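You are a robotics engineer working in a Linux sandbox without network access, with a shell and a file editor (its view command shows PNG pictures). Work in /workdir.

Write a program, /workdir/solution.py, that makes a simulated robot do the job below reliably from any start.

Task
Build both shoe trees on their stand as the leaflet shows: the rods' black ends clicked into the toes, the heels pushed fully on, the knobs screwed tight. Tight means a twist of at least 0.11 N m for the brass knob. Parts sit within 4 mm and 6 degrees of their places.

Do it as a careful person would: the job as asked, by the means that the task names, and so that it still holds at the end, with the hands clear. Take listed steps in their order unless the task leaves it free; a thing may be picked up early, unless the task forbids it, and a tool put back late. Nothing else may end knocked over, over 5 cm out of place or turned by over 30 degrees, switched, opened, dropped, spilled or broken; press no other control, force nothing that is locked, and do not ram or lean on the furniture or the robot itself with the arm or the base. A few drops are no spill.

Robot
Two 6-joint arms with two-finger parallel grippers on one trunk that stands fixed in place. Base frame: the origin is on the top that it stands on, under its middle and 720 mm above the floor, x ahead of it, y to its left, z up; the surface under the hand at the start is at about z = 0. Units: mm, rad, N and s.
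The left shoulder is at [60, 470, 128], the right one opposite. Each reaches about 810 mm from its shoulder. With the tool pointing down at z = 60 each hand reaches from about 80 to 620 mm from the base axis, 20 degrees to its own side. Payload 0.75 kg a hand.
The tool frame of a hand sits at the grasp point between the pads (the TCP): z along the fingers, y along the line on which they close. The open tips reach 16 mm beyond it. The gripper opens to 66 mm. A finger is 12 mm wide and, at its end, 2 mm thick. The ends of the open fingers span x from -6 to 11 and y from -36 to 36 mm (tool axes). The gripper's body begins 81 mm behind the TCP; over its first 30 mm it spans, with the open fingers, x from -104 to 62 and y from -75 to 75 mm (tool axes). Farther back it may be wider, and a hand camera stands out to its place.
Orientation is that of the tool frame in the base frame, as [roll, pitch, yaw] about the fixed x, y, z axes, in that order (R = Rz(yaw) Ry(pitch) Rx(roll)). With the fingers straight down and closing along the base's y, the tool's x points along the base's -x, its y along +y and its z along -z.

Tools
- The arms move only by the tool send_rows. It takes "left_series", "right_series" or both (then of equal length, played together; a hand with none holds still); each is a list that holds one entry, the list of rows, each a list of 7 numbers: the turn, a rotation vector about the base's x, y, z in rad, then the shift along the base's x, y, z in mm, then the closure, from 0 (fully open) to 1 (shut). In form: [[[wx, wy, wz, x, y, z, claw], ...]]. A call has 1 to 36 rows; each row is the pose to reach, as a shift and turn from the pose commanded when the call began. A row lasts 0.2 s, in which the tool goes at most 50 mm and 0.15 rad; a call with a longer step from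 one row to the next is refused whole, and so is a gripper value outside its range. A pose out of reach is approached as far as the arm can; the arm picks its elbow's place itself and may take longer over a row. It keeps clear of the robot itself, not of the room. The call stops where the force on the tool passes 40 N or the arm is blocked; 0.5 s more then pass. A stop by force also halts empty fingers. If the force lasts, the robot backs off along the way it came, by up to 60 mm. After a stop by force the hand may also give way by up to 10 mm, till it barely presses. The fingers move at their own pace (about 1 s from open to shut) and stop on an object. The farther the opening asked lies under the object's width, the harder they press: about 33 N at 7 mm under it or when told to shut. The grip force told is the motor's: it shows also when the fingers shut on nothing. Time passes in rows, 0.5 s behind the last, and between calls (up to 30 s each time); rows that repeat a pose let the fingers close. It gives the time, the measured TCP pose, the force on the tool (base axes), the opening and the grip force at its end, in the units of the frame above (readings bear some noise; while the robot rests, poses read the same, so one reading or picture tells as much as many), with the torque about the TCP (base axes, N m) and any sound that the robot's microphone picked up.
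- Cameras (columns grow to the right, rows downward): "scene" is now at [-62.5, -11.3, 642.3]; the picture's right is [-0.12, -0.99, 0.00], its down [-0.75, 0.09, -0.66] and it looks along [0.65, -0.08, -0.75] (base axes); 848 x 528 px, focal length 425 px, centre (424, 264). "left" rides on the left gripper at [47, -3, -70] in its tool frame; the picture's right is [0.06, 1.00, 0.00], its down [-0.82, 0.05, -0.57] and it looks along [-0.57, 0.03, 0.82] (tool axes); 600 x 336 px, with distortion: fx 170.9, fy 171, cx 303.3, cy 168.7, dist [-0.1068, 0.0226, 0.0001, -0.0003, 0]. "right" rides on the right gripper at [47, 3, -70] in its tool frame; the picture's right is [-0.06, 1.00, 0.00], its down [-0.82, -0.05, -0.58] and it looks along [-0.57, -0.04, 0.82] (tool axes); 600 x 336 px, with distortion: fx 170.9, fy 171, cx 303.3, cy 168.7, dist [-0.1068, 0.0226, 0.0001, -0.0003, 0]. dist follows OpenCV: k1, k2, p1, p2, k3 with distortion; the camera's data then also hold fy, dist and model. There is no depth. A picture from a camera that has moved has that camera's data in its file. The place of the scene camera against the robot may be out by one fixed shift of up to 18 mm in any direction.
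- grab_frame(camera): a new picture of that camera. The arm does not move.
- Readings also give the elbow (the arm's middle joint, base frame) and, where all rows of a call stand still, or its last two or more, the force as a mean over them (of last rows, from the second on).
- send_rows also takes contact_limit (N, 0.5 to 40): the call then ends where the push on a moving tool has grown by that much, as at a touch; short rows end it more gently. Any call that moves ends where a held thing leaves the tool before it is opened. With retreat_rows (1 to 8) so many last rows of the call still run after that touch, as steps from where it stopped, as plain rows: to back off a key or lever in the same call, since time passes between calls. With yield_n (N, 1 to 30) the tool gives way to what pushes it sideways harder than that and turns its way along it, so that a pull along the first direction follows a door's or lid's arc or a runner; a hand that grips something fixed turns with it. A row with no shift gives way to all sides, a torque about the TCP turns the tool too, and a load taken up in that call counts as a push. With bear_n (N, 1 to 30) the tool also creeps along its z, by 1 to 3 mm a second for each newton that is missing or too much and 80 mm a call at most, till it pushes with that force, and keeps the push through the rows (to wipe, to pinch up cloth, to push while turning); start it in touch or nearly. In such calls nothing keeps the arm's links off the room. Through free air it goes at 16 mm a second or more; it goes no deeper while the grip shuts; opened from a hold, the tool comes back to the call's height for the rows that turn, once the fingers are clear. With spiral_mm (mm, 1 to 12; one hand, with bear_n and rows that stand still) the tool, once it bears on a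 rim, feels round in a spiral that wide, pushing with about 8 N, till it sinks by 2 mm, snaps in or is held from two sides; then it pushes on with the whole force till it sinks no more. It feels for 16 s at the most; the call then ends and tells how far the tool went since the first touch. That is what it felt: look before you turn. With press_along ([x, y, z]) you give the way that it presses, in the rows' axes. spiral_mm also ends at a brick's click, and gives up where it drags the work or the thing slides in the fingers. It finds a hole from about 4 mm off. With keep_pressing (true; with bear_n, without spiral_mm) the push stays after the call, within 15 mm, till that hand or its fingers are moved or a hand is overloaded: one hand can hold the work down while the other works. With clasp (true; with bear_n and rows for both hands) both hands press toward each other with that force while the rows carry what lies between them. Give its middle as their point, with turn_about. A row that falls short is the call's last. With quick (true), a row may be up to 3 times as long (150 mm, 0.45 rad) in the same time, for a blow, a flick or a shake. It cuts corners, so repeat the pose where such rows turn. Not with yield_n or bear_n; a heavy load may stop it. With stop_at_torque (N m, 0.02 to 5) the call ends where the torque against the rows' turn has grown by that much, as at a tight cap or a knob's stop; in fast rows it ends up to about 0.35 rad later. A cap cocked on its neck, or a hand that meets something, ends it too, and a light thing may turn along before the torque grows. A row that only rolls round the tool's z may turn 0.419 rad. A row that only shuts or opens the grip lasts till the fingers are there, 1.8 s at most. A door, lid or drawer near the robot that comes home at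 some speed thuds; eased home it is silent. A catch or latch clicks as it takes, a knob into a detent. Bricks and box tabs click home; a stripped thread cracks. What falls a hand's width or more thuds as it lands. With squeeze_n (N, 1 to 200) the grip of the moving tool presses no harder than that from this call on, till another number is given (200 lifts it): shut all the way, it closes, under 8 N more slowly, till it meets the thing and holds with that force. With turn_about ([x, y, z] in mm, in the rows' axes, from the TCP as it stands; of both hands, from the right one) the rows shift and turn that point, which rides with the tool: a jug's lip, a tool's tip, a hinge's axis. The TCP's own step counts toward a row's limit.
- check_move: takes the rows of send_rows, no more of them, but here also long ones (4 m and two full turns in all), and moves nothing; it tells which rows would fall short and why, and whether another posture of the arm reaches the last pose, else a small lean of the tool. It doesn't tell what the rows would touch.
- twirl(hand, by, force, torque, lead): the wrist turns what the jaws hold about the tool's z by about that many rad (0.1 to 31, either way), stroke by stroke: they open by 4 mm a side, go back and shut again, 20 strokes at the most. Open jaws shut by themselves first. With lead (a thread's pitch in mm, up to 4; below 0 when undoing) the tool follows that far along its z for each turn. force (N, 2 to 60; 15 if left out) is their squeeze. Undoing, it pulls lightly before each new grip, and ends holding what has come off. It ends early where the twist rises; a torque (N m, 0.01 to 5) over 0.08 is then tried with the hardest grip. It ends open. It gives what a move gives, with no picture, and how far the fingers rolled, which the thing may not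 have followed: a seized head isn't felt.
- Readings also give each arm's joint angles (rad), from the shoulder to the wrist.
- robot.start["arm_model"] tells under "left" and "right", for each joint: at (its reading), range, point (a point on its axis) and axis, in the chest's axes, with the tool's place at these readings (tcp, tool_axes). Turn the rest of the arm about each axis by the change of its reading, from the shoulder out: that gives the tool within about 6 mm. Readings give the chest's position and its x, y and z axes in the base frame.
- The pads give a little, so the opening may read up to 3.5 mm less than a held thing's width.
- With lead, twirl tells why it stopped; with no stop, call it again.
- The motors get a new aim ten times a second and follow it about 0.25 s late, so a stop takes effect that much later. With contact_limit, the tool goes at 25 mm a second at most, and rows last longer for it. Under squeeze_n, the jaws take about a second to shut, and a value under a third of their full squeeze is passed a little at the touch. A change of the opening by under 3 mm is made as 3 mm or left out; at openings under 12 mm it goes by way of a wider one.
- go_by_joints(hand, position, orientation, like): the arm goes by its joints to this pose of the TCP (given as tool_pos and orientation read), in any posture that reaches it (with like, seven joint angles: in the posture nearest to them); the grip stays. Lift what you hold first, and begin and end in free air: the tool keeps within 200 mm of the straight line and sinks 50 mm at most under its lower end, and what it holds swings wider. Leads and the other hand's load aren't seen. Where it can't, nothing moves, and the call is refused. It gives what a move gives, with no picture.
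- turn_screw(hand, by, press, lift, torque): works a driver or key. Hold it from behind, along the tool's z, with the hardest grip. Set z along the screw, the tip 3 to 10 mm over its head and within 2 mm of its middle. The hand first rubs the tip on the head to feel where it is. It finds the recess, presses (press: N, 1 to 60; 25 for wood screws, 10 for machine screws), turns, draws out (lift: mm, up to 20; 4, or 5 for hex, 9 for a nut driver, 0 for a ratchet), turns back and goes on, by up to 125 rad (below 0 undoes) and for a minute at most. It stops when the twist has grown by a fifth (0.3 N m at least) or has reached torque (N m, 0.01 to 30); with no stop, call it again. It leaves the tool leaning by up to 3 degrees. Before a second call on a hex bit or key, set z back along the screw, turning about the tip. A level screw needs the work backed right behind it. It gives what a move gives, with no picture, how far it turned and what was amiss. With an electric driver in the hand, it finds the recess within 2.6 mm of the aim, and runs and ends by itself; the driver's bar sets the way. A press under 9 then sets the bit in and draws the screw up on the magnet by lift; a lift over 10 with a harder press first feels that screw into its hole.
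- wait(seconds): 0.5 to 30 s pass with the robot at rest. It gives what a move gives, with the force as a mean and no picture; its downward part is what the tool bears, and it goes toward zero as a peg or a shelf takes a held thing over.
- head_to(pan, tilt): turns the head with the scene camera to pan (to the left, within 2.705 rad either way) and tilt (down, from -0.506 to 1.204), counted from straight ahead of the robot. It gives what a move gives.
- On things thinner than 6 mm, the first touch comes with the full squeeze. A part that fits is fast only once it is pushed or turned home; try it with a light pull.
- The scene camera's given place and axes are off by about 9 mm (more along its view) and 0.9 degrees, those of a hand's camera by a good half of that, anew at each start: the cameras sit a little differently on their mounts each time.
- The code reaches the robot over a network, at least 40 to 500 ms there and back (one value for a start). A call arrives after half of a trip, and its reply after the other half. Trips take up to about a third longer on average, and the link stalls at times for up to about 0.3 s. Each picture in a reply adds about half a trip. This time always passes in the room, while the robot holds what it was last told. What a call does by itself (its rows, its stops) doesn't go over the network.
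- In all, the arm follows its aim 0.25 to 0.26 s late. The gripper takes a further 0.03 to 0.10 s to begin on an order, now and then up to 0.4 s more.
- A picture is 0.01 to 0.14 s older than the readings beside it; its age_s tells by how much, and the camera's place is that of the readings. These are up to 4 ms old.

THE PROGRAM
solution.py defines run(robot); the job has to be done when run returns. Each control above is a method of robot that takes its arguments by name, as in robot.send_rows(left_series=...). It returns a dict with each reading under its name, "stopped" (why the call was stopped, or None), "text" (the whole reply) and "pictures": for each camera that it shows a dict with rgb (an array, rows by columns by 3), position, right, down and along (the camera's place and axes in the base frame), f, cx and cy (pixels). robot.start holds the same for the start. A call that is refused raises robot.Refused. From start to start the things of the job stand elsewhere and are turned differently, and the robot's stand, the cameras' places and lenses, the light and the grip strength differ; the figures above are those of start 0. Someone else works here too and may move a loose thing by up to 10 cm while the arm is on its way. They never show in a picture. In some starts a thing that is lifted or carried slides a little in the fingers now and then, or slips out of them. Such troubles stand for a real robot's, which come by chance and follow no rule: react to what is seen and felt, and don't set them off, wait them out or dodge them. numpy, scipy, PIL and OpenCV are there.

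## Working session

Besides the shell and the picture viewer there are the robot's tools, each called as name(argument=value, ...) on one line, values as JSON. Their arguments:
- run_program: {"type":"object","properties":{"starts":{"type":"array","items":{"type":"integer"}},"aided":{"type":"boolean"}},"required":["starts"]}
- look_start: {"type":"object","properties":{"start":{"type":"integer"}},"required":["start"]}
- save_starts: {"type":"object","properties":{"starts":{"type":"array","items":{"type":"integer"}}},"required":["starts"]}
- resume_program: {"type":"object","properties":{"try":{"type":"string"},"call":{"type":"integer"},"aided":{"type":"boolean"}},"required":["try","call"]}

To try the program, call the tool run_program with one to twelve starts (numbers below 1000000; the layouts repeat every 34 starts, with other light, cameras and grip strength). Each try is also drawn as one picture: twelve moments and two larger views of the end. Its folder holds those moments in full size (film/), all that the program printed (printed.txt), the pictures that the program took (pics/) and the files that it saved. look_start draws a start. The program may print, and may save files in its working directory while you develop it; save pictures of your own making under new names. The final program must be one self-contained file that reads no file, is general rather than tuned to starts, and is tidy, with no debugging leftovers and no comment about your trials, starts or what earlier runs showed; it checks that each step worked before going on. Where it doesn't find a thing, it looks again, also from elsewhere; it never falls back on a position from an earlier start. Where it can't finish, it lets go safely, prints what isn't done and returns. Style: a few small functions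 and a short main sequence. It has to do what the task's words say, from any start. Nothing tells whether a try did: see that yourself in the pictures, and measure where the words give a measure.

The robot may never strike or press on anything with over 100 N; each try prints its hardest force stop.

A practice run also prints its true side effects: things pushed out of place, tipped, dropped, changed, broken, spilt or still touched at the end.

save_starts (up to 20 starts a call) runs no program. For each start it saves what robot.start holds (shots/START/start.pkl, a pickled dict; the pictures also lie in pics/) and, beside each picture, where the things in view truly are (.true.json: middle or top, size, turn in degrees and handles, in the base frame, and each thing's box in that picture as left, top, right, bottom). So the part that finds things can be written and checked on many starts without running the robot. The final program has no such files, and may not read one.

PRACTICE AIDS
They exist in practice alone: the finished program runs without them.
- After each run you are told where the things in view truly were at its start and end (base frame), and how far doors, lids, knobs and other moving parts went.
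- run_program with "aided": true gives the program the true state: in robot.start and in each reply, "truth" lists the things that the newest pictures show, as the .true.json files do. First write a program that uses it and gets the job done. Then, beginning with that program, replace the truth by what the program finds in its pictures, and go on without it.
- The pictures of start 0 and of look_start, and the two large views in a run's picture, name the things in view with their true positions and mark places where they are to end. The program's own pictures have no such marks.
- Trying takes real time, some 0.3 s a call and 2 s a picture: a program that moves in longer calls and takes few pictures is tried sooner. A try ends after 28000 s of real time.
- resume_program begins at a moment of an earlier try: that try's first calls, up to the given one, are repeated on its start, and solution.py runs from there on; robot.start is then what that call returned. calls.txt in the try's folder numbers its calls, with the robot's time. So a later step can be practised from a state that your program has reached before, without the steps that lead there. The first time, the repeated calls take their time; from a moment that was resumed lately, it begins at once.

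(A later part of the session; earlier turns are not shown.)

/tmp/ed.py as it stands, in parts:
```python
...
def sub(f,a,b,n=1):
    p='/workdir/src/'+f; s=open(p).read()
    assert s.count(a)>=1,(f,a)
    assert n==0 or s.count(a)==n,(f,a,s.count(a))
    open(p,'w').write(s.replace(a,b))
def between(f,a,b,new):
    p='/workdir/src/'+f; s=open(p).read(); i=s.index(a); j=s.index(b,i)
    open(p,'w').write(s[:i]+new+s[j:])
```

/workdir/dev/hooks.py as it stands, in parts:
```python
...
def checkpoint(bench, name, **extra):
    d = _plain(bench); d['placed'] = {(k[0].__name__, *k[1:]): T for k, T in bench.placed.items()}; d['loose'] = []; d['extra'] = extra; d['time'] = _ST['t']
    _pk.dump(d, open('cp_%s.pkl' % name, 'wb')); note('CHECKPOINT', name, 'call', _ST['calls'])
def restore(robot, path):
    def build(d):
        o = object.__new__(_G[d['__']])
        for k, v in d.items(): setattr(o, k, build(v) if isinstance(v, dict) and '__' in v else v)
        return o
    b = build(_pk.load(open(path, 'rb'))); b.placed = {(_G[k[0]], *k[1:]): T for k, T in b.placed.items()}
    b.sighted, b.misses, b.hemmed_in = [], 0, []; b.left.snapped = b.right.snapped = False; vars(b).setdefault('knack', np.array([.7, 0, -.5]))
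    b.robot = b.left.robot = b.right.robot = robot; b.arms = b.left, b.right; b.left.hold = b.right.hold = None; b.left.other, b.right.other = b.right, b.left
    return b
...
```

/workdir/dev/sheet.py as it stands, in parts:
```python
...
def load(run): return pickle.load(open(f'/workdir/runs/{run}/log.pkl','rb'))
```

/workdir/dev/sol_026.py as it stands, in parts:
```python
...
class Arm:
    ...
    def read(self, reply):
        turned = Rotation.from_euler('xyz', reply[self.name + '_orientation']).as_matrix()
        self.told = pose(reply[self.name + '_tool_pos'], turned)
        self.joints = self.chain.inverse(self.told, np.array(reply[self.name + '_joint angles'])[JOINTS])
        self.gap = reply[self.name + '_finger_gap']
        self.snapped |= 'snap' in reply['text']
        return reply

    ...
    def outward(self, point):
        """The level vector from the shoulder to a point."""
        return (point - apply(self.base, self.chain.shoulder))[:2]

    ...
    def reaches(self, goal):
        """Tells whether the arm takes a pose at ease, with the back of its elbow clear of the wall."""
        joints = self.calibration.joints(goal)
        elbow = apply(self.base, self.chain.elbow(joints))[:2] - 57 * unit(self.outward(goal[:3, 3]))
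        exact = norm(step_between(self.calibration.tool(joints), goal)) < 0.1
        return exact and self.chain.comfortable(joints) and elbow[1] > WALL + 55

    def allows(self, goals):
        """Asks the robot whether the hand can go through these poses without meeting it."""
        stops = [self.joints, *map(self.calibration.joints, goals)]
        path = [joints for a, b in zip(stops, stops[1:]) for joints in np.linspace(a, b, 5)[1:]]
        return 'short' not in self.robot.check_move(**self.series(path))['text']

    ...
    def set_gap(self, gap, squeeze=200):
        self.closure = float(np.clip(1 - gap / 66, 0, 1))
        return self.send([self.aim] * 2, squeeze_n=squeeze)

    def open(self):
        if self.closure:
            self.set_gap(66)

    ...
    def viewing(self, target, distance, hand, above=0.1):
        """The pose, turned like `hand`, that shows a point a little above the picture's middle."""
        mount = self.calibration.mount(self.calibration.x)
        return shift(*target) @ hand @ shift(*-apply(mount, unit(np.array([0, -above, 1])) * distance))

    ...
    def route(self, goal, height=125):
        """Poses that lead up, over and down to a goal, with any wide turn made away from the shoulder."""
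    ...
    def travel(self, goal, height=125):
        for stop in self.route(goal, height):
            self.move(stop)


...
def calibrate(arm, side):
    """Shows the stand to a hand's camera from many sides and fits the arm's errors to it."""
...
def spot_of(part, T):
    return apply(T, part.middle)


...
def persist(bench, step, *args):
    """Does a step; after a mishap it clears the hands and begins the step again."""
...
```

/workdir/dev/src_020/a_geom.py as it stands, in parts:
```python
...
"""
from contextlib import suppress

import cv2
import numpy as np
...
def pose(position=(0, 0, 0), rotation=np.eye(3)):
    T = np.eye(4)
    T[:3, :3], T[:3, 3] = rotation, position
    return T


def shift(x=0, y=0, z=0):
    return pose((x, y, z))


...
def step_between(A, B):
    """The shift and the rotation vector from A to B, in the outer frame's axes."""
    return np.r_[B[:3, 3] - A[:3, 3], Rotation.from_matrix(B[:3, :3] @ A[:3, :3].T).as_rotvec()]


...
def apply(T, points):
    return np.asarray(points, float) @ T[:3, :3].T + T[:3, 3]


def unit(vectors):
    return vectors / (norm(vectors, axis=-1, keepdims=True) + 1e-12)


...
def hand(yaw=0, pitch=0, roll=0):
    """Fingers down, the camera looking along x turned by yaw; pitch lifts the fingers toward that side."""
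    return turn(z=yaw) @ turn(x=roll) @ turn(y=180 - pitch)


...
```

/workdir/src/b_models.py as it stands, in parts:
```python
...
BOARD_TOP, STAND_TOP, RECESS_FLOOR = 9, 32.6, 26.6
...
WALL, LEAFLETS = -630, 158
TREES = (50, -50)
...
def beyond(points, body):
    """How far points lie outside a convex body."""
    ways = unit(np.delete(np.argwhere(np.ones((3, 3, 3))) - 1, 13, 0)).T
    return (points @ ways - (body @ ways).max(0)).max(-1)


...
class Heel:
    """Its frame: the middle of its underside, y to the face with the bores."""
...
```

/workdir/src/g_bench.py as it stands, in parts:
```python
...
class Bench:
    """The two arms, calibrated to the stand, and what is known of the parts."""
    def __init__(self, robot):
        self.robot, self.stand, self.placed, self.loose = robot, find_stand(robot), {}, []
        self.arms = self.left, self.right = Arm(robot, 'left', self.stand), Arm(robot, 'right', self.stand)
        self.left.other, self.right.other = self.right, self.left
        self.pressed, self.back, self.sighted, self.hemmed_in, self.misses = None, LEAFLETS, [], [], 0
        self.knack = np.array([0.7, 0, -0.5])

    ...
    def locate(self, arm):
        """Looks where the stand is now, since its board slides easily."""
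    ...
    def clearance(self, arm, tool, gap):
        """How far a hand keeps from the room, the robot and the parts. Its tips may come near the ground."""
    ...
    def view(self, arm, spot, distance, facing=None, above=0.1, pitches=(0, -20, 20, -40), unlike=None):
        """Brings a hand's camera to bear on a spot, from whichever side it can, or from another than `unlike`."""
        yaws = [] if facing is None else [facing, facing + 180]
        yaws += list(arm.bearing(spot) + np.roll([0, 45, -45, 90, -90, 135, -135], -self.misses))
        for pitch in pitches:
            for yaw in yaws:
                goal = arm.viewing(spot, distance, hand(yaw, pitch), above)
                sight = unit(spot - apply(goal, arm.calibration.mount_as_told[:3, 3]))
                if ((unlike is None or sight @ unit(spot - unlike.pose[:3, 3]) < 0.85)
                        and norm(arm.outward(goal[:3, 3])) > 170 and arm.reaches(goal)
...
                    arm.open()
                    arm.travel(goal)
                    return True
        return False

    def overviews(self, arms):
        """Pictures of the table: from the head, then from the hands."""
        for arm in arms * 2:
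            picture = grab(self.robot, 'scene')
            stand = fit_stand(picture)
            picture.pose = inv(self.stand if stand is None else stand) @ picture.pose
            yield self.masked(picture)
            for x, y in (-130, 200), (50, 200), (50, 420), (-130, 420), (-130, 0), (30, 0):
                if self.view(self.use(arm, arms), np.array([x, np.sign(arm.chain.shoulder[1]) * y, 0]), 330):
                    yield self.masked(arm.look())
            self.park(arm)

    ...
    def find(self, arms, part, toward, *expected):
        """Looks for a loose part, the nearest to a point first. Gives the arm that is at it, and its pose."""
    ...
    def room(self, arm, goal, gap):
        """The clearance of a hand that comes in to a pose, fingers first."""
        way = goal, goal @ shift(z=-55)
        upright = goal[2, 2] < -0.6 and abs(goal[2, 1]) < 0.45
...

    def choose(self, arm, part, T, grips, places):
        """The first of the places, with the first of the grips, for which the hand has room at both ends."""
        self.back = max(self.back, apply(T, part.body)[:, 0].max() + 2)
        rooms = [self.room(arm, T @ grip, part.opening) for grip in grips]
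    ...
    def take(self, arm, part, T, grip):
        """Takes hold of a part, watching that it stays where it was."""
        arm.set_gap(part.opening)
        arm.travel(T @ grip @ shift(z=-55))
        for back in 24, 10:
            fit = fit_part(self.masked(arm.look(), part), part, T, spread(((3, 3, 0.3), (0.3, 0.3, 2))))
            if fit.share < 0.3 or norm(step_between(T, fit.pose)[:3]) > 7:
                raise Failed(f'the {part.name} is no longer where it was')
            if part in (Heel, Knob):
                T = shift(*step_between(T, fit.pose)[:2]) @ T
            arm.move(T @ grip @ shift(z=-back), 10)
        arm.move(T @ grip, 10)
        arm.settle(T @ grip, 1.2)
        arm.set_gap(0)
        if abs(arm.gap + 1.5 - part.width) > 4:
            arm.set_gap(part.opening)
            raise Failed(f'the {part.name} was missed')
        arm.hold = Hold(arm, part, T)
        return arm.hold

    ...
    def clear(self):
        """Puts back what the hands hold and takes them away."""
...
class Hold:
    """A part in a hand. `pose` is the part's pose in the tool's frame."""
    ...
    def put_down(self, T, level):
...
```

```bash
cd /workdir; cat > /tmp/e3.py <<'EOF'
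exec(open('/tmp/ed.py').read())
sub('g_bench.py','''        self.pressed, self.back, self.sighted, self.hemmed_in, self.misses = None, LEAFLETS, [], [], 0
''','''        self.pressed, self.back, self.misses = None, LEAFLETS, 0
        self.sighted, self.hemmed_in, self.failed_grips = [], [], []
''')
sub('g_bench.py','''        upright = goal[2, 2] < -0.6 and abs(goal[2, 1]) < 0.45
        return min(self.clearance(arm, G, gap) for G in way) if upright and all(map(arm.reaches, way)) else -np.inf
''','''        upright = goal[2, 2] < -0.6 and abs(goal[2, 1]) < 0.45
        untried = all(norm(step_between(goal, other) * [1, 1, 1, 60, 60, 60]) > 8 for other in self.failed_grips)
        if upright and untried and all(map(arm.reaches, way)):
            return min(self.clearance(arm, G, gap) for G in way)
        return -np.inf
''')
sub('g_bench.py','''        arm.set_gap(part.opening)
        arm.travel(T @ grip @ shift(z=-55))
''','''        self.failed_grips.append(T @ grip)
        arm.set_gap(part.opening)
        arm.travel(T @ grip @ shift(z=-55))
''')
sub('g_bench.py','''        arm.hold = Hold(arm, part, T)
''','''        self.failed_grips.pop()
        arm.hold = Hold(arm, part, T)
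''')
between('g_bench.py','        for pitch in pitches:','    def overviews','''        for farther, pitch, yaw in product((1, 1.2), pitches, yaws):
            goal = arm.viewing(spot, farther * distance, hand(yaw, pitch), above)
            sight = unit(spot - apply(goal, arm.calibration.mount_as_told[:3, 3]))
            if ((unlike is None or sight @ unit(spot - unlike.pose[:3, 3]) < 0.85)
                    and norm(arm.outward(goal[:3, 3])) > 170 and arm.reaches(goal)
                    and self.clearance(arm, goal, 66) > 10 and arm.allows(arm.route(goal))):
                arm.open()
                arm.travel(goal)
                return True
        return False

''')
sub('a_geom.py','from contextlib import suppress\n','from contextlib import suppress\nfrom itertools import product\n')
sub('b_models.py','''    ways = unit(np.delete(np.argwhere(np.ones((3, 3, 3))) - 1, 13, 0)).T
''','''    ways = unit(np.array([way for way in product((-1, 0, 1), repeat=3) if any(way)])).T
''')
EOF
python /tmp/e3.py; sed -i 's/b.sighted, b.misses, b.hemmed_in = \[\], 0, \[\];/b.sighted, b.misses, b.hemmed_in, b.failed_grips = [], 0, [], [];/' dev/hooks.py
cat > dev/heels.py <<'EOF'
def dev_run(robot):
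    bench = Bench(robot)
    bench.clear(); calibrate(bench.right, -1); bench.clear(); bench.locate(bench.right); checkpoint(bench, 'cal')
    def step(bench, x):
        behind = shift(x, -118, STAND_TOP)
        arm, T = bench.find([bench.right], Heel, spot_of(Heel, behind))
        bench.take(arm, Heel, T, bench.choose(arm, Heel, T, Heel.grips, [behind])[0]).put_down(behind, 72)
        bench.placed[Heel, x] = behind
    for x in TREES:
        persist(bench, step, x); bench.clear()
    print('ok')
EOF
./build.sh dev/heels.py
```

```text
1919 solution.py
```

run_program(starts=[2040,2042,2051,2058,2060,2062,2063,2071,2073,2070])

```text
start 2040: the program ran to its end; ended at 319 s after 146 calls; force stops 0; side effects: none; picture: runs/027_start2040/film.png
truly, at the start (base frame, mm): cedar toe piece middle [288.0, 232.0, 35.0], turned -5.0 degrees; cedar heel piece middle [220.0, -473.0, 30.0], turned -24.0 degrees; cedar toe piece middle [402.0, 232.0, 35.0], turned 5.0 degrees; cedar heel piece middle [309.0, -487.0, 26.0], turned -30.0 degrees; steel rod middle [271.0, -267.0, 23.0], turned 0.0 degrees; steel rod middle [321.0, -267.0, 23.0], turned 0.0 degrees; brass knob middle [389.0, 374.0, 20.0], turned -64.0 degrees; steel rod middle [371.0, -267.0, 23.0], turned 0.0 degrees; steel rod middle [421.0, -267.0, 23.0], turned 0.0 degrees; brass knob middle [482.0, 326.0, 20.0], turned -60.0 degrees; shoe tree stand middle [345.0, -25.0, 29.0], turned -90.0 degrees; grey work board middle [345.0, -25.0, 12.0], turned -90.0 degrees; leaflet middle [619.0, 360.0, 133.0], turned -90.0 degrees; yellow football shirt middle [627.0, -15.0, 35.0], its own corners (two of the hem, then the upper outer ends) [[546.0, -11.0, 2.0], [622.0,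 8.0, 1.0], [643.0, -113.0, 1.0], [566.0, 58.0, 3.0]], the middle of its top edge [719.0, -68.0, 2.0], 17% lying open; leaflet middle [619.0, -410.0, 133.0], turned -90.0 degrees
truly, at the end (base frame, mm): cedar toe piece middle [288.0, 232.0, 35.0], turned -5.0 degrees; cedar heel piece middle [295.0, -143.0, 58.0], turned -90.0 degrees; cedar toe piece middle [402.0, 232.0, 35.0], turned 5.0 degrees; cedar heel piece middle [395.0, -146.0, 58.0], turned -89.0 degrees; steel rod middle [271.0, -267.0, 23.0], turned 0.0 degrees; steel rod middle [321.0, -267.0, 23.0], turned 0.0 degrees; brass knob middle [389.0, 374.0, 20.0], turned -64.0 degrees; steel rod middle [371.0, -267.0, 23.0], turned 0.0 degrees; steel rod middle [421.0, -267.0, 23.0], turned 0.0 degrees; brass knob middle [482.0, 326.0, 20.0], turned -60.0 degrees; shoe tree stand middle [345.0, -25.0, 29.0], turned -90.0 degrees; grey work board middle [345.0, -25.0, 12.0], turned -90.0 degrees; leaflet middle [619.0, 360.0, 133.0], turned -90.0 degrees; leaflet middle [619.0, -410.0, 133.0], turned -90.0 degrees
ok

start 2042: the program ran to its end; ended at 230 s after 118 calls; force stops 0; side effects: none; picture: runs/027_start2042/film.png
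truly, at the start (base frame, mm): cedar toe piece middle [288.0, 232.0, 35.0], turned -5.0 degrees; cedar heel piece middle [182.0, -284.0, 31.0], turned -129.0 degrees; cedar toe piece middle [402.0, 232.0, 35.0], turned 5.0 degrees; cedar heel piece middle [211.0, -467.0, 31.0], turned -89.0 degrees; steel rod middle [271.0, -267.0, 23.0], turned 0.0 degrees; steel rod middle [321.0, -267.0, 23.0], turned 0.0 degrees; brass knob middle [383.0, 345.0, 20.0], turned -8.0 degrees; steel rod middle [371.0, -267.0, 23.0], turned 0.0 degrees; steel rod middle [421.0, -267.0, 23.0], turned 0.0 degrees; brass knob middle [339.0, 371.0, 20.0], turned -21.0 degrees; shoe tree stand middle [345.0, -25.0, 29.0], turned -90.0 degrees; grey work board middle [345.0, -25.0, 12.0], turned -90.0 degrees; yellow football shirt middle [627.0, -15.0, 35.0], its own corners (two of the hem, then the upper outer ends) [[546.0, -11.0, 2.0], [622.0, 8.0, 1.0], [643.0, -113.0, 1.0], [566.0, 58.0, 3.0]], the middle of its top edge [719.0, -68.0, 2.0], 17% lying open; leaflet middle [605.0, 295.0, 133.0], turned -90.0 degrees; leaflet middle [619.0, -410.0, 133.0], turned -90.0 degrees
truly, at the end (base frame, mm): cedar toe piece middle [288.0, 232.0, 35.0], turned -5.0 degrees; cedar heel piece middle [396.0, -144.0, 58.0], turned -91.0 degrees; cedar toe piece middle [402.0, 232.0, 35.0], turned 5.0 degrees; cedar heel piece middle [295.0, -143.0, 58.0], turned -91.0 degrees; steel rod middle [271.0, -267.0, 23.0], turned 0.0 degrees; steel rod middle [321.0, -267.0, 23.0], turned 0.0 degrees; brass knob middle [383.0, 345.0, 20.0], turned -8.0 degrees; steel rod middle [371.0, -267.0, 23.0], turned 0.0 degrees; steel rod middle [421.0, -267.0, 23.0], turned 0.0 degrees; brass knob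 middle [339.0, 371.0, 20.0], turned -21.0 degrees; shoe tree stand middle [345.0, -25.0, 29.0], turned -90.0 degrees; grey work board middle [345.0, -25.0, 12.0], turned -90.0 degrees; leaflet middle [605.0, 295.0, 133.0], turned -90.0 degrees; leaflet middle [619.0, -410.0, 133.0], turned -90.0 degrees
ok

start 2051: the program ran to its end; ended at 237 s after 114 calls; force stops 0; side effects: none; picture: runs/027_start2051/film.png
truly, at the start (base frame, mm): cedar toe piece middle [288.0, 232.0, 35.0], turned -5.0 degrees; cedar heel piece middle [401.0, -408.0, 35.0], turned -177.0 degrees; cedar toe piece middle [402.0, 232.0, 35.0], turned 5.0 degrees; cedar heel piece middle [208.0, -490.0, 26.0], turned -2.0 degrees; steel rod middle [271.0, -267.0, 23.0], turned 0.0 degrees; steel rod middle [321.0, -267.0, 23.0], turned 0.0 degrees; brass knob middle [240.0, 348.0, 20.0], turned -19.0 degrees; steel rod middle [371.0, -267.0, 23.0], turned 0.0 degrees; steel rod middle [421.0, -267.0, 23.0], turned 0.0 degrees; brass knob middle [505.0, 176.0, 11.0], turned 94.0 degrees; shoe tree stand middle [345.0, -25.0, 29.0], turned -90.0 degrees; grey work board middle [345.0, -25.0, 12.0], turned -90.0 degrees; leaflet middle [619.0, 360.0, 133.0], turned -90.0 degrees; yellow football shirt middle [627.0, -15.0, 35.0], its own corners (two of the hem, then the upper outer ends) [[546.0, -11.0, 2.0], [622.0, 8.0, 1.0], [643.0, -113.0, 1.0], [566.0, 58.0, 3.0]], the middle of its top edge [719.0, -68.0, 2.0], 17% lying open; leaflet middle [619.0, -410.0, 133.0], turned -90.0 degrees
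truly, at the end (base frame, mm): cedar toe piece middle [288.0, 232.0, 35.0], turned -5.0 degrees; cedar heel piece middle [395.0, -143.0, 58.0], turned -90.0 degrees; cedar toe piece middle [402.0, 232.0, 35.0], turned 5.0 degrees; cedar heel piece middle [295.0, -141.0, 58.0], turned -90.0 degrees; steel rod middle [271.0, -267.0, 23.0], turned 0.0 degrees; steel rod middle [321.0, -267.0, 23.0], turned 0.0 degrees; brass knob middle [240.0, 348.0, 20.0], turned -19.0 degrees; steel rod middle [371.0, -267.0, 23.0], turned 0.0 degrees; steel rod middle [421.0, -267.0, 23.0], turned 0.0 degrees; brass knob middle [505.0, 176.0, 11.0], turned 94.0 degrees; shoe tree stand middle [345.0, -25.0, 29.0], turned -90.0 degrees; grey work board middle [345.0, -25.0, 12.0], turned -90.0 degrees; leaflet middle [619.0, 360.0, 133.0], turned -90.0 degrees; leaflet middle [619.0, -410.0, 133.0], turned -90.0 degrees
ok

start 2058: the program ran to its end; ended at 255 s after 115 calls; force stops 0; side effects: none; picture: runs/027_start2058/film.png
truly, at the start (base frame, mm): cedar toe piece middle [288.0, 282.0, 35.0], turned -5.0 degrees; cedar heel piece middle [211.0, -413.0, 32.0], turned 80.0 degrees; cedar toe piece middle [402.0, 282.0, 35.0], turned 5.0 degrees; cedar heel piece middle [397.0, -334.0, 35.0], turned -179.0 degrees; steel rod middle [271.0, -217.0, 23.0], turned 0.0 degrees; steel rod middle [321.0, -217.0, 23.0], turned 0.0 degrees; brass knob middle [482.0, 281.0, 20.0], turned -92.0 degrees; steel rod middle [371.0, -217.0, 23.0], turned 0.0 degrees; steel rod middle [421.0, -217.0, 23.0], turned 0.0 degrees; brass knob middle [251.0, 460.0, 11.0], turned -163.0 degrees; shoe tree stand middle [345.0, 25.0, 29.0], turned -90.0 degrees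; grey work board middle [345.0, 25.0, 12.0], turned -90.0 degrees; leaflet middle [610.0, 405.0, 133.0], turned -89.0 degrees; yellow football shirt middle [627.0, 35.0, 35.0], its own corners (two of the hem, then the upper outer ends) [[546.0, 39.0, 2.0], [622.0, 58.0, 1.0], [643.0, -63.0, 1.0], [566.0, 108.0, 3.0]], the middle of its top edge [719.0, -18.0, 2.0], 17% lying open; leaflet middle [619.0, -360.0, 133.0], turned -90.0 degrees
truly, at the end (base frame, mm): cedar toe piece middle [288.0, 282.0, 35.0], turned -5.0 degrees; cedar heel piece middle [295.0, -94.0, 58.0], turned -90.0 degrees; cedar toe piece middle [402.0, 282.0, 35.0], turned 5.0 degrees; cedar heel piece middle [395.0, -93.0, 58.0], turned -90.0 degrees; steel rod middle [271.0, -217.0, 23.0], turned 0.0 degrees; steel rod middle [321.0, -217.0, 23.0], turned 0.0 degrees; brass knob middle [482.0, 281.0, 20.0], turned -92.0 degrees; steel rod middle [371.0, -217.0, 23.0], turned 0.0 degrees; steel rod middle [421.0, -217.0, 23.0], turned 0.0 degrees; brass knob middle [251.0, 460.0, 11.0], turned -163.0 degrees; shoe tree stand middle [345.0, 25.0, 29.0], turned -90.0 degrees; grey work board middle [345.0, 25.0, 12.0], turned -90.0 degrees; leaflet middle [619.0, -360.0, 133.0], turned -90.0 degrees; leaflet middle [610.0, 405.0, 133.0], turned -89.0 degrees
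ok

start 2060: the program ran to its end; ended at 353 s after 156 calls; force stops 0; side effects: none; picture: runs/027_start2060/film.png
truly, at the start (base frame, mm): cedar toe piece middle [288.0, 232.0, 35.0], turned -5.0 degrees; cedar heel piece middle [233.0, -464.0, 31.0], turned -67.0 degrees; cedar toe piece middle [402.0, 232.0, 35.0], turned 5.0 degrees; cedar heel piece middle [363.0, -496.0, 26.0], turned 7.0 degrees; steel rod middle [271.0, -267.0, 23.0], turned 0.0 degrees; steel rod middle [321.0, -267.0, 23.0], turned 0.0 degrees; brass knob middle [454.0, 382.0, 20.0], turned 122.0 degrees; steel rod middle [371.0, -267.0, 23.0], turned 0.0 degrees; steel rod middle [421.0, -267.0, 23.0], turned 0.0 degrees; brass knob middle [202.0, 312.0, 20.0], turned -174.0 degrees; shoe tree stand middle [345.0, -25.0, 29.0], turned -90.0 degrees; grey work board middle [345.0, -25.0, 12.0], turned -90.0 degrees; leaflet middle [611.0, 327.0, 133.0], turned -91.0 degrees; yellow football shirt middle [627.0, -15.0, 35.0], its own corners (two of the hem, then the upper outer ends) [[546.0, -11.0, 2.0], [622.0, 8.0, 1.0], [643.0, -113.0, 1.0], [566.0, 58.0, 3.0]], the middle of its top edge [719.0, -68.0, 2.0], 17% lying open
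truly, at the end (base frame, mm): cedar toe piece middle [288.0, 232.0, 35.0], turned -5.0 degrees; cedar heel piece middle [296.0, -146.0, 58.0], turned -91.0 degrees; cedar toe piece middle [402.0, 232.0, 35.0], turned 5.0 degrees; cedar heel piece middle [398.0, -140.0, 58.0], turned -91.0 degrees; steel rod middle [271.0, -267.0, 23.0], turned 0.0 degrees; steel rod middle [321.0, -267.0, 23.0], turned 0.0 degrees; brass knob middle [454.0, 382.0, 20.0], turned 122.0 degrees; steel rod middle [371.0, -267.0, 23.0], turned 0.0 degrees; steel rod middle [421.0, -267.0, 23.0], turned 0.0 degrees; brass knob middle [202.0, 312.0, 20.0], turned -174.0 degrees; shoe tree stand middle [345.0, -25.0, 29.0], turned -90.0 degrees; grey work board middle [345.0, -25.0, 12.0], turned -90.0 degrees; leaflet middle [611.0, 327.0, 133.0], turned -91.0 degrees; leaflet middle [619.0, -410.0, 133.0], turned -90.0 degrees
ok

start 2062: the program ran to its end; ended at 244 s after 122 calls; force stops 0; side effects: none; picture: runs/027_start2062/film.png
truly, at the start (base frame, mm): cedar toe piece middle [288.0, 232.0, 35.0], turned -5.0 degrees; cedar heel piece middle [206.0, -477.0, 26.0], turned 75.0 degrees; cedar toe piece middle [402.0, 232.0, 35.0], turned 5.0 degrees; cedar heel piece middle [364.0, -401.0, 35.0], turned 13.0 degrees; steel rod middle [271.0, -267.0, 23.0], turned 0.0 degrees; steel rod middle [321.0, -267.0, 23.0], turned 0.0 degrees; brass knob middle [482.0, 362.0, 20.0], turned -94.0 degrees; steel rod middle [371.0, -267.0, 23.0], turned 0.0 degrees; steel rod middle [421.0, -267.0, 23.0], turned 0.0 degrees; brass knob middle [209.0, 248.0, 20.0], turned -68.0 degrees; leaflet middle [619.0, -410.0, 133.0], turned -90.0 degrees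; shoe tree stand middle [345.0, -25.0, 29.0], turned -90.0 degrees; grey work board middle [345.0, -25.0, 12.0], turned -90.0 degrees; leaflet middle [616.0, 349.0, 133.0], turned -91.0 degrees; yellow football shirt middle [627.0, -15.0, 35.0], its own corners (two of the hem, then the upper outer ends) [[546.0, -10.0, 2.0], [622.0, 8.0, 1.0], [643.0, -113.0, 1.0], [566.0, 58.0, 3.0]], the middle of its top edge [719.0, -68.0, 2.0], 17% lying open
truly, at the end (base frame, mm): cedar toe piece middle [288.0, 232.0, 35.0], turned -5.0 degrees; cedar heel piece middle [296.0, -144.0, 58.0], turned -89.0 degrees; cedar toe piece middle [402.0, 232.0, 35.0], turned 5.0 degrees; cedar heel piece middle [395.0, -142.0, 58.0], turned -91.0 degrees; steel rod middle [271.0, -267.0, 23.0], turned 0.0 degrees; steel rod middle [321.0, -267.0, 23.0], turned 0.0 degrees; brass knob middle [482.0, 362.0, 20.0], turned -94.0 degrees; steel rod middle [371.0, -267.0, 23.0], turned 0.0 degrees; steel rod middle [421.0, -267.0, 23.0], turned 0.0 degrees; brass knob middle [209.0, 248.0, 20.0], turned -68.0 degrees; shoe tree stand middle [345.0, -25.0, 29.0], turned -90.0 degrees; grey work board middle [345.0, -25.0, 12.0], turned -90.0 degrees; leaflet middle [616.0, 349.0, 133.0], turned -91.0 degrees; leaflet middle [619.0, -410.0, 133.0], turned -90.0 degrees
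ok

start 2063: the program ran to its end; ended at 225 s after 111 calls; force stops 0; side effects: none; picture: runs/027_start2063/film.png
truly, at the start (base frame, mm): cedar toe piece middle [288.0, 282.0, 35.0], turned -5.0 degrees; cedar heel piece middle [181.0, -243.0, 31.0], turned 118.0 degrees; cedar toe piece middle [402.0, 282.0, 35.0], turned 5.0 degrees; cedar heel piece middle [267.0, -423.0, 30.0], turned -71.0 degrees; steel rod middle [271.0, -217.0, 23.0], turned 0.0 degrees; steel rod middle [321.0, -217.0, 23.0], turned 0.0 degrees; brass knob middle [187.0, 337.0, 11.0], turned 156.0 degrees; steel rod middle [371.0, -217.0, 23.0], turned 0.0 degrees; steel rod middle [421.0, -217.0, 23.0], turned 0.0 degrees; brass knob middle [299.0, 457.0, 11.0], turned 69.0 degrees; shoe tree stand middle [345.0, 25.0, 29.0], turned -90.0 degrees; grey work board middle [345.0, 25.0, 12.0], turned -90.0 degrees; leaflet middle [618.0, 409.0, 133.0], turned -89.0 degrees; yellow football shirt middle [627.0, 35.0, 35.0], its own corners (two of the hem, then the upper outer ends) [[546.0, 39.0, 2.0], [622.0, 58.0, 1.0], [643.0, -63.0, 1.0], [566.0, 108.0, 3.0]], the middle of its top edge [719.0, -18.0, 2.0], 17% lying open
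truly, at the end (base frame, mm): cedar toe piece middle [288.0, 282.0, 35.0], turned -5.0 degrees; cedar heel piece middle [395.0, -93.0, 58.0], turned -89.0 degrees; cedar toe piece middle [402.0, 282.0, 35.0], turned 5.0 degrees; cedar heel piece middle [296.0, -93.0, 58.0], turned -90.0 degrees; steel rod middle [271.0, -217.0, 23.0], turned 0.0 degrees; steel rod middle [321.0, -217.0, 23.0], turned 0.0 degrees; brass knob middle [187.0, 337.0, 11.0], turned 156.0 degrees; steel rod middle [371.0, -217.0, 23.0], turned 0.0 degrees; steel rod middle [421.0, -217.0, 23.0], turned 0.0 degrees; brass knob middle [299.0, 457.0, 11.0], turned 69.0 degrees; shoe tree stand middle [345.0, 25.0, 29.0], turned -90.0 degrees; grey work board middle [345.0, 25.0, 12.0], turned -90.0 degrees; leaflet middle [618.0, 409.0, 133.0], turned -89.0 degrees; leaflet middle [619.0, -360.0, 133.0], turned -90.0 degrees
ok

start 2071: the program ran to its end; ended at 213 s after 113 calls; force stops 0; side effects: none; picture: runs/027_start2071/film.png
truly, at the start (base frame, mm): cedar toe piece middle [288.0, 232.0, 35.0], turned -5.0 degrees; cedar heel piece middle [354.0, -406.0, 35.0], turned -164.0 degrees; cedar toe piece middle [402.0, 232.0, 35.0], turned 5.0 degrees; cedar heel piece middle [235.0, -483.0, 26.0], turned -166.0 degrees; steel rod middle [271.0, -267.0, 23.0], turned 0.0 degrees; steel rod middle [321.0, -267.0, 23.0], turned 0.0 degrees; brass knob middle [467.0, 215.0, 20.0], turned -82.0 degrees; steel rod middle [371.0, -267.0, 23.0], turned 0.0 degrees; steel rod middle [421.0, -267.0, 23.0], turned 0.0 degrees; brass knob middle [276.0, 344.0, 20.0], turned 25.0 degrees; shoe tree stand middle [345.0, -25.0, 29.0], turned -90.0 degrees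; grey work board middle [345.0, -25.0, 12.0], turned -90.0 degrees; leaflet middle [608.0, 354.0, 133.0], turned -91.0 degrees; yellow football shirt middle [627.0, -15.0, 35.0], its own corners (two of the hem, then the upper outer ends) [[546.0, -11.0, 2.0], [622.0, 8.0, 1.0], [643.0, -113.0, 1.0], [566.0, 58.0, 3.0]], the middle of its top edge [719.0, -68.0, 2.0], 17% lying open; leaflet middle [619.0, -410.0, 133.0], turned -90.0 degrees
truly, at the end (base frame, mm): cedar toe piece middle [288.0, 232.0, 35.0], turned -5.0 degrees; cedar heel piece middle [395.0, -141.0, 58.0], turned -90.0 degrees; cedar toe piece middle [402.0, 232.0, 35.0], turned 5.0 degrees; cedar heel piece middle [295.0, -142.0, 58.0], turned -90.0 degrees; steel rod middle [271.0, -267.0, 23.0], turned 0.0 degrees; steel rod middle [321.0, -267.0, 23.0], turned 0.0 degrees; brass knob middle [467.0, 215.0, 20.0], turned -82.0 degrees; steel rod middle [371.0, -267.0, 23.0], turned 0.0 degrees; steel rod middle [421.0, -267.0, 23.0], turned 0.0 degrees; brass knob middle [276.0, 344.0, 20.0], turned 25.0 degrees; shoe tree stand middle [345.0, -25.0, 29.0], turned -90.0 degrees; grey work board middle [345.0, -25.0, 12.0], turned -90.0 degrees; leaflet middle [608.0, 354.0, 133.0], turned -91.0 degrees; leaflet middle [619.0, -410.0, 133.0], turned -90.0 degrees
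ok

start 2073: the program ran to its end; ended at 246 s after 113 calls; force stops 0; side effects: none; picture: runs/027_start2073/film.png
truly, at the start (base frame, mm): cedar toe piece middle [288.0, 232.0, 35.0], turned -5.0 degrees; cedar heel piece middle [231.0, -487.0, 26.0], turned 146.0 degrees; cedar toe piece middle [402.0, 232.0, 35.0], turned 5.0 degrees; cedar heel piece middle [379.0, -474.0, 31.0], turned 71.0 degrees; steel rod middle [271.0, -267.0, 23.0], turned 0.0 degrees; steel rod middle [321.0, -267.0, 23.0], turned 0.0 degrees; brass knob middle [217.0, 358.0, 20.0], turned 56.0 degrees; steel rod middle [371.0, -267.0, 23.0], turned 0.0 degrees; steel rod middle [421.0, -267.0, 23.0], turned 0.0 degrees; brass knob middle [454.0, 406.0, 11.0], turned 159.0 degrees; shoe tree stand middle [345.0, -25.0, 29.0], turned -90.0 degrees; grey work board middle [345.0, -25.0, 12.0], turned -90.0 degrees; yellow football shirt middle [627.0, -15.0, 35.0], its own corners (two of the hem, then the upper outer ends) [[546.0, -11.0, 2.0], [622.0, 8.0, 1.0], [643.0, -113.0, 1.0], [566.0, 58.0, 3.0]], the middle of its top edge [719.0, -68.0, 2.0], 17% lying open; leaflet middle [619.0, 360.0, 133.0], turned -90.0 degrees
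truly, at the end (base frame, mm): cedar toe piece middle [288.0, 232.0, 35.0], turned -5.0 degrees; cedar heel piece middle [295.0, -142.0, 58.0], turned -90.0 degrees; cedar toe piece middle [402.0, 232.0, 35.0], turned 5.0 degrees; cedar heel piece middle [397.0, -143.0, 58.0], turned -91.0 degrees; steel rod middle [271.0, -267.0, 23.0], turned 0.0 degrees; steel rod middle [321.0, -267.0, 23.0], turned 0.0 degrees; brass knob middle [217.0, 358.0, 20.0], turned 56.0 degrees; steel rod middle [371.0, -267.0, 23.0], turned 0.0 degrees; steel rod middle [421.0, -267.0, 23.0], turned 0.0 degrees; brass knob middle [454.0, 406.0, 11.0], turned 159.0 degrees; shoe tree stand middle [345.0, -25.0, 29.0], turned -90.0 degrees; grey work board middle [345.0, -25.0, 12.0], turned -90.0 degrees; leaflet middle [619.0, 360.0, 133.0], turned -90.0 degrees; leaflet middle [619.0, -410.0, 133.0], turned -90.0 degrees
ok

start 2070: the program ran to its end; ended at 270 s after 119 calls; force stops 0; side effects: none; picture: runs/027_start2070/film.png
truly, at the start (base frame, mm): cedar toe piece middle [288.0, 232.0, 35.0], turned -5.0 degrees; cedar heel piece middle [366.0, -498.0, 26.0], turned 55.0 degrees; cedar toe piece middle [402.0, 232.0, 35.0], turned 5.0 degrees; cedar heel piece middle [215.0, -381.0, 35.0], turned 150.0 degrees; steel rod middle [271.0, -267.0, 23.0], turned 0.0 degrees; steel rod middle [321.0, -267.0, 23.0], turned 0.0 degrees; brass knob middle [410.0, 356.0, 20.0], turned -87.0 degrees; steel rod middle [371.0, -267.0, 23.0], turned 0.0 degrees; steel rod middle [421.0, -267.0, 23.0], turned 0.0 degrees; brass knob middle [221.0, 407.0, 11.0], turned 24.0 degrees; shoe tree stand middle [345.0, -25.0, 29.0], turned -90.0 degrees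; grey work board middle [345.0, -25.0, 12.0], turned -90.0 degrees; yellow football shirt middle [627.0, -15.0, 35.0], its own corners (two of the hem, then the upper outer ends) [[546.0, -10.0, 2.0], [622.0, 8.0, 1.0], [643.0, -113.0, 1.0], [566.0, 58.0, 3.0]], the middle of its top edge [719.0, -68.0, 2.0], 17% lying open; leaflet middle [620.0, 338.0, 133.0], turned -89.0 degrees; leaflet middle [619.0, -410.0, 133.0], turned -90.0 degrees
truly, at the end (base frame, mm): cedar toe piece middle [247.0, 270.0, 35.0], turned -8.0 degrees; cedar heel piece middle [296.0, -143.0, 58.0], turned -91.0 degrees; cedar toe piece middle [402.0, 232.0, 35.0], turned 5.0 degrees; cedar heel piece middle [395.0, -143.0, 58.0], turned -90.0 degrees; steel rod middle [271.0, -267.0, 23.0], turned 0.0 degrees; steel rod middle [321.0, -267.0, 23.0], turned 0.0 degrees; brass knob middle [410.0, 356.0, 20.0], turned -87.0 degrees; steel rod middle [371.0, -267.0, 23.0], turned 0.0 degrees; steel rod middle [421.0, -267.0, 23.0], turned 0.0 degrees; brass knob middle [221.0, 407.0, 11.0], turned 24.0 degrees; shoe tree stand middle [345.0, -25.0, 29.0], turned -90.0 degrees; grey work board middle [345.0, -25.0, 12.0], turned -90.0 degrees; leaflet middle [620.0, 338.0, 133.0], turned -89.0 degrees; leaflet middle [619.0, -410.0, 133.0], turned -90.0 degrees
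ok
```

```bash
cd /workdir; for d in runs/027_*; do echo "== $d $(grep -c '# check' $d/log.txt)"; grep -E "MISHAP|   ! |STOP|leant" $d/log.txt | sed -E 's/ +/ /g' | cut -c1-150 | head -8; grep choose $d/log.txt | sed -E 's/\[<.*\] ->/->/; s/ +/ /g' | cut -c1-130; done
```

```text
== runs/027_start2040 4
45 102s ! the heel is not seen from near
50 113s ! this is no heel
98 212s ! the heel is no longer where it was
98 212s MISHAP the heel is no longer where it was
107 237s ! this is no heel
58 126s choose right Heel <-33.7 -462.0 -0.2 | h59.4 z(-0.0 0.0 +)> -> [<0.0 5.0 38.0 | h-90.0 z(0.0 -0.0 -)> <50.0 -118.0 32.6 | 
91 192s choose right Heel <-67.4 225.2 9.1 | h-82.6 z(-0.0 0.0 +)> -> [<12.6 0.0 32.3 | h-0.0 z(-40.0 0.0 -)> <-50.0 -118.0 32.6 |
118 254s choose right Heel <-124.3 -444.4 3.5 | h66.1 z(0.9 -9.9 +)> -> [<0.0 2.3 37.2 | h-90.0 z(-0.0 10.0 -)> <-50.0 -118.0 32.6
== runs/027_start2042 2
51 105s choose right Heel <-157.4 -258.2 4.6 | h-38.2 z(-13.3 -0.8 +)> -> [<0.0 11.0 38.0 | h90.0 z(0.0 0.0 -)> <50.0 -118.0 32.6 
90 174s choose right Heel <-133.8 -435.0 3.4 | h1.8 z(-0.8 -12.6 +)> -> [<3.0 0.0 38.0 | h-0.0 z(0.0 0.0 -)> <-50.0 -118.0 32.6 | 
== runs/027_start2051 0
79 156s ! this is no heel
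79 156s ! the heel is not seen from near
50 106s choose right Heel <56.6 -383.0 8.9 | h-86.8 z(-0.0 0.0 +)> -> [<0.0 11.0 38.0 | h90.0 z(0.0 0.0 -)> <50.0 -118.0 32.6 | h-
85 170s choose right Heel <-137.0 -464.1 -0.1 | h87.6 z(0.0 -0.0 +)> -> [<0.0 5.0 38.0 | h-90.0 z(0.0 -0.0 -)> <-50.0 -118.0 32.6 
== runs/027_start2058 1
76 164s ! the heel is not seen from near
50 115s choose right Heel <52.6 -358.6 8.8 | h-88.9 z(-0.0 -0.0 +)> -> [<0.0 11.0 38.0 | h90.0 z(0.0 0.0 -)> <50.0 -118.0 32.6 | h
84 180s choose right Heel <-131.8 -428.8 6.1 | h169.7 z(-3.2 -15.1 +)> -> [<-3.0 0.0 38.0 | h180.0 z(-0.0 0.0 -)> <-50.0 -118.0 32
== runs/027_start2060 1
45 107s ! the heel is not seen from near
49 118s ! this is no heel
68 157s # send_rows {} STOP stopped in row 6 (right hand): the held thing left the tool; the commanded pose is now the measured one []
68 157s ! the right hand was stopped on its way
68 157s MISHAP the right hand was stopped on its way
74 175s ! the heel is not seen from near
79 188s ! this is no heel
119 277s ! this is no heel
54 129s choose right Heel <18.7 -471.1 -0.2 | h97.1 z(-0.1 0.1 +)> -> [<0.0 11.0 38.0 | h90.0 z(0.0 0.0 -)> <50.0 -118.0 32.6 | h-
86 204s choose right Heel <-17.7 -466.1 -0.2 | h90.8 z(0.0 0.1 +)> -> [<0.0 5.0 38.0 | h-90.0 z(0.0 -0.0 -)> <50.0 -118.0 32.6 | h
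128 296s choose right Heel <-96.2 -513.7 -3.6 | h29.0 z(-0.1 -1.5 +)> -> [<0.0 11.0 38.0 | h90.0 z(0.0 0.0 -)> <-50.0 -118.0 32.6 
== runs/027_start2062 6
81 164s ! this is no heel
50 105s choose right Heel <21.2 -375.5 8.9 | h103.4 z(-0.1 -0.0 +)> -> [<0.0 5.0 38.0 | h-90.0 z(0.0 -0.0 -)> <50.0 -118.0 32.6 | 
93 176s choose right Heel <-137.3 -451.3 -0.1 | h164.3 z(-0.0 -0.0 +)> -> [<-5.7 0.0 37.2 | h180.0 z(10.0 -0.0 -)> <-50.0 -118.0 3
== runs/027_start2063 0
50 104s choose right Heel <-159.1 -267.1 3.5 | h-152.3 z(-12.2 -0.4 +)> -> [<-3.0 0.0 38.0 | h180.0 z(-0.0 0.0 -)> <50.0 -118.0 32
84 176s choose right Heel <-75.2 -442.2 4.8 | h18.8 z(-0.3 -11.1 +)> -> [<0.0 11.0 38.0 | h90.0 z(0.0 0.0 -)> <-50.0 -118.0 32.6 |
== runs/027_start2070 0
85 188s ! the heel is not seen from near
85 188s ! the heel is not seen from near
51 116s choose right Heel <-129.7 -355.5 8.9 | h-119.4 z(0.0 0.0 +)> -> [<0.0 11.0 38.0 | h90.0 z(0.0 0.0 -)> <50.0 -118.0 32.6 | 
92 205s choose right Heel <20.9 -473.7 -0.2 | h145.2 z(-0.0 0.1 +)> -> [<0.0 5.0 38.0 | h-90.0 z(0.0 -0.0 -)> <-50.0 -118.0 32.6 |
== runs/027_start2071 0
80 153s ! this is no heel
50 104s choose right Heel <8.6 -382.0 9.0 | h-73.3 z(-0.0 0.0 +)> -> [<0.0 11.0 38.0 | h90.0 z(0.0 0.0 -)> <50.0 -118.0 32.6 | h-0
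87 166s choose right Heel <-110.8 -457.5 0.1 | h-75.2 z(0.0 -0.0 +)> -> [<0.0 11.0 38.0 | h90.0 z(0.0 0.0 -)> <-50.0 -118.0 32.6 |
== runs/027_start2073 0
45 100s ! the heel is not seen from near
81 179s ! this is no heel
50 110s choose right Heel <38.3 -443.5 5.2 | h161.9 z(-3.7 -10.8 +)> -> [<0.0 5.0 38.0 | h-90.0 z(0.0 -0.0 -)> <50.0 -118.0 32.6 |
86 190s choose right Heel <-111.0 -461.6 0.1 | h-124.2 z(-0.1 0.0 +)> -> [<0.0 11.0 38.0 | h90.0 z(0.0 0.0 -)> <-50.0 -118.0 32.6 
```

```bash
cd /workdir; python - <<'EOF'
import glob,re,json,numpy as np
for f in sorted(glob.glob('runs/02[0-7]*/log.txt'))+sorted(glob.glob('runs/015*/log.txt')):
    n=int(re.search(r'start(\d+)',f).group(1))%34
    th=json.load(open('shots/%d/pics/000_scene.true.json'%n))['things']
    st=[t for t in th if t['name']=='shoe tree stand'][0]; o=np.array(st['centre'][:2])
    out=[]
    for l in open(f):
        m=re.search(r'^(\d+) (\d+)s +> take (\w+) (\w+) <(\S+) (\S+) (\S+) \| h(\S+)',l)
        if not m: continue
        k=m.group(4); p=np.array([float(m.group(5)),float(m.group(6))]); h=np.radians(float(m.group(8)))
        p=p+dict(Toe=57.5,Rod=-38).get(k,0)*np.array([-np.sin(h),np.cos(h)])
        c=[np.array(t['centre'][:2])-o for t in th if k.lower() in t['name']]
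        if not c or abs(p[1])<150 and k!='Rod' and k!='Toe': continue
        d=min(np.linalg.norm(p-q) for q in c)
        if d>20: out.append('%s@%ss %s z%s h%s d%.0f'%(k,m.group(2),p.round(),m.group(7),m.group(8),d))
    if out: print(f[5:-8],out[:4])
EOF
```

```text
(no output)
```

```bash
cd /workdir; grep -m2 "> take" runs/026_start1033/log.txt | cut -c1-100; python - <<'EOF'
import glob,re,json,numpy as np
for f in sorted(glob.glob('runs/02[0-7]*/log.txt'))+sorted(glob.glob('runs/015*/log.txt')):
    n=int(re.search(r'start(\d+)',f).group(1))%34
    th=json.load(open('shots/%d/pics/000_scene.true.json'%n))['things']
    st=[t for t in th if t['name']=='shoe tree stand'][0]; o=np.array(st['centre'][:2])
    out=[]
    for l in open(f):
        m=re.search(r'^(\d+) (\d+)s +> take +(\w+) (\w+) <(\S+) (\S+) (\S+) \| h(\S+)',l)
        if not m: continue
        k=m.group(4); p=np.array([float(m.group(5)),float(m.group(6))]); h=np.radians(float(m.group(8)))
        p=p+dict(Toe=57.5,Rod=-38).get(k,0)*np.array([-np.sin(h),np.cos(h)])
        c=[np.array(t['centre'][:2])-o for t in th if k.lower() in t['name']]
        if not c or abs(p[1])<150 and k!='Rod' and k!='Toe': continue
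        d=min(np.linalg.norm(p-q) for q in c)
        if d>20: out.append('%s@%ss %s z%s h%s d%.0f'%(k,m.group(2),p.round(),m.group(7),m.group(8),d))
    if out: print(f[5:-8],out[:4])
EOF
```

```text
81 194s  > take  left Toe <61.3 200.4 9.4 | h4.0 z(0.0 0.0 +)> <-0.0 26.7 30.1 | h-90.0 z(0.0 -20.0 
126 264s  > take  left Toe <-62.6 199.9 9.4 | h-6.1 z(0.0 -0.0 +)> <-0.0 26.7 30.1 | h-90.0 z(0.0 -2
020_start11 ['Knob@1773s [-21. 340.] z20.4 h-176.3 d90', 'Knob@1854s [-19. 330.] z9.0 h-1.4 d96']
020_start16 ['Knob@1712s [-18. 332.] z9.0 h-0.2 d102']
020_start2 ['Knob@1929s [ 46. 277.] z9.0 h-2.1 d93']
020_start28 ['Rod@648s [  26. -272.] z22.9 h0.2 d30', 'Rod@744s [  26. -271.] z22.9 h0.1 d29', 'Rod@837s [  26. -270.] z23.8 h0.6 d28', 'Rod@930s [  27. -271.] z22.8 h0.1 d29']
020_start3 ['Rod@843s [  25. -269.] z22.9 h-0.4 d28', 'Rod@934s [  26. -269.] z22.1 h0.9 d27', 'Rod@1021s [  26. -269.] z22.9 h-0.6 d27', 'Rod@1175s [  26. -268.] z22.9 h-0.2 d26']
020_start5 ['Toe@305s [-54. 205.] z34.2 h-0.9 d52']
024_start38 ['Knob@2340s [-10. 339.] z31.0 h177.5 d98', 'Knob@2431s [-14. 344.] z20.4 h-180.0 d92', 'Knob@2514s [-18. 335.] z9.0 h-0.6 d95']
024_start46 ['Knob@1130s [-108.  309.] z9.0 h1.0 d87']
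024_start52 ['Toe@180s [ 22. 347.] z9.4 h6.3 d96']
024_start62 ['Knob@1215s [-86. 274.] z9.0 h-1.6 d55']
024_start66 ['Toe@190s [ 64. 349.] z9.2 h4.1 d93', 'Knob@1424s [-18. 331.] z9.0 h0.5 d104']
025_start41 ['Toe@1362s [-50.  74.] z26.6 h-0.0 d184']
025_start43 ['Toe@194s [101. 309.] z9.2 h3.0 d68', 'Toe@1298s [50. 74.] z26.6 h-0.0 d184', 'Knob@1920s [-18. 330.] z9.0 h-0.1 d21']
025_start45 ['Toe@1422s [50. 74.] z26.6 h-0.0 d184', 'Knob@1663s [-22. 343.] z20.4 h-155.4 d89', 'Knob@1756s [-17. 330.] z9.0 h-1.8 d98']
025_start46 ['Toe@1212s [50. 74.] z26.6 h-0.0 d184']
025_start62 ['Toe@1337s [50. 74.] z26.6 h-0.0 d184', 'Knob@1575s [-68. 508.] z11.4 h-176.0 d63', 'Knob@1675s [-21. 330.] z9.0 h-0.7 d116']
025_start66 ['Knob@857s [-19. 330.] z9.0 h-0.7 d103', 'Toe@1486s [-50.  74.] z26.6 h-0.0 d184']
026_start1040 ['Toe@179s [ 49. 336.] z9.3 h4.1 d80']
026_start1049 ['Toe@286s [ 31. 267.] z9.3 h-3.9 d28']
027_start2040 ['Heel@192s [-67. 225.] z9.1 h-82.6 d676']
027_start2060 ['Heel@204s [ -18. -466.] z-0.2 h90.8 d36', 'Heel@296s [ -96. -514.] z-3.6 h29.0 d76']
015_start25 ['Knob@1211s [-21. 322.] z8.9 h86.1 d117', 'Knob@1339s [-12. 318.] z31.0 h35.8 d127', 'Knob@1419s [-14. 320.] z19.8 h-12.1 d123', 'Knob@1541s [-16. 322.] z18.9 h-33.6 d121']
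015_start5 ['Toe@465s [51. 89.] z79.6 h-11.7 d168', 'Toe@560s [39. 13.] z32.5 h16.5 d245', 'Toe@622s [-119.   93.] z7.4 h-106.6 d175', 'Toe@702s [-120.   93.] z7.8 h-106.2 d175']
```

```bash
cd /workdir; sed -n 538,543p runs/026_start1040/calls.txt | cut -c1-300; ls runs/026_start1040 | grep -v -E '^(p[0-9]|cp_)' | tr '\n' ' '; ls runs/026_start1040/pics | tail -4; du -sh runs; df -h /workdir | tail -1
```

```text
538 1021.8 s send_rows
539 1023.8 s send_rows
540 1029.6 s send_rows
541 1031.2 s send_rows
542 1039.2 s send_rows
543 1043.0 s send_rows
calls.txt film film.png log.txt pics printed.txt sends.pkl solution.py 909_right.json
909_right.png
914_right.json
914_right.png
8.5G	runs
/dev/vda        252G   11G   72G  13% /
```

```bash
cd /workdir; cat runs/02[4-7]*/log.txt | grep -E "^[0-9]+ [0-9]+s +# (send_rows|wait|go_by)" | sed -E 's/^[0-9]+ [0-9]+s +# //; s/\{[^}]*\}//; s/[0-9.]+/N/g' | cut -c1-170 | sort | uniq -c | sort -rn | head -24; for d in runs/026_*; do grep -E "NIP" $d/log.txt | sed -E 's/.*NIP \[(.*)\] ([0-9.]+) .*/\1/' | awk -F', ' '{printf "%s(%d) ",$NF,NF}'; grep -c "KNOB rolled" $d/log.txt | tr '\n' ' '; grep -c TRUED $d/log.txt | tr '\n' ' ';  grep -c "TIP" $d/log.txt | tr '\n' ' '; grep -c "HEEL " $d/log.txt; done
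```

```text
    544 send_rows    []
    253 go_by_joints    []
     95 send_rows   heard: snap ['heard']
     69 send_rows  STOP stopped in row N (right hand): the torque grew by the amount asked; the commanded pose is now the measured one []
     22 send_rows    ['hardest press of base, trunk or arm so far']
     12 send_rows  STOP heard: snap / stopped in row N (right hand): the force on the tool passed its limit at N N (the readings are from after the stop); the commanded pose is n
      7 send_rows  STOP stopped in row N (left hand): the held thing left the tool; the commanded pose is now the measured one []
      6 go_by_joints    ['hardest press of base, trunk or arm so far']
      5 send_rows  STOP stopped in row N (right hand): the held thing left the tool; the commanded pose is now the measured one []
      5 send_rows  STOP stopped in row N (right hand): the force on the tool passed its limit at N N (the readings are from after the stop); the commanded pose is now the measure
      4 send_rows  STOP the right forearm leant on something, up to N N / stopped in row N (right hand): the force on the tool passed its limit at N N (the readings are from afte
      2 send_rows  STOP stopped in row N (right hand): the torque grew by the amount asked; the commanded pose is now the measured one ['hardest press of base, trunk or arm so fa
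      1 send_rows  STOP stopped in row N (right hand): the force on the tool passed its limit at N N (the readings are from after the stop) (hand on the other arm); the commanded
      1 send_rows   the right forearm leant on something, up to N N ['the right forearm leant on something, up to N N', 'hardest press of base, trunk or arm so far']
0.24(4) 0.25(4) 2 2 13 6
0.24(4) 0.25(5) 2 3 12 7
0.26(4) 0.29(4) 2 4 15 8
0.27(4) 0.24(2) 2 2 12 7
0.27(6) 0.23(5) 2 2 12 7
0.26(3) 0.28(4) 2 2 12 6
0.25(4) 0.24(5) 2 3 12 6
0 0 9 0
0.26(9) 0.23(4) 2 3 13 8
0.26(9) 0.25(5) 2 2 12 7
0.23(3) 0.23(5) 3 3 12 8
0.29(6) 0.24(4) 2 3 12 6
```

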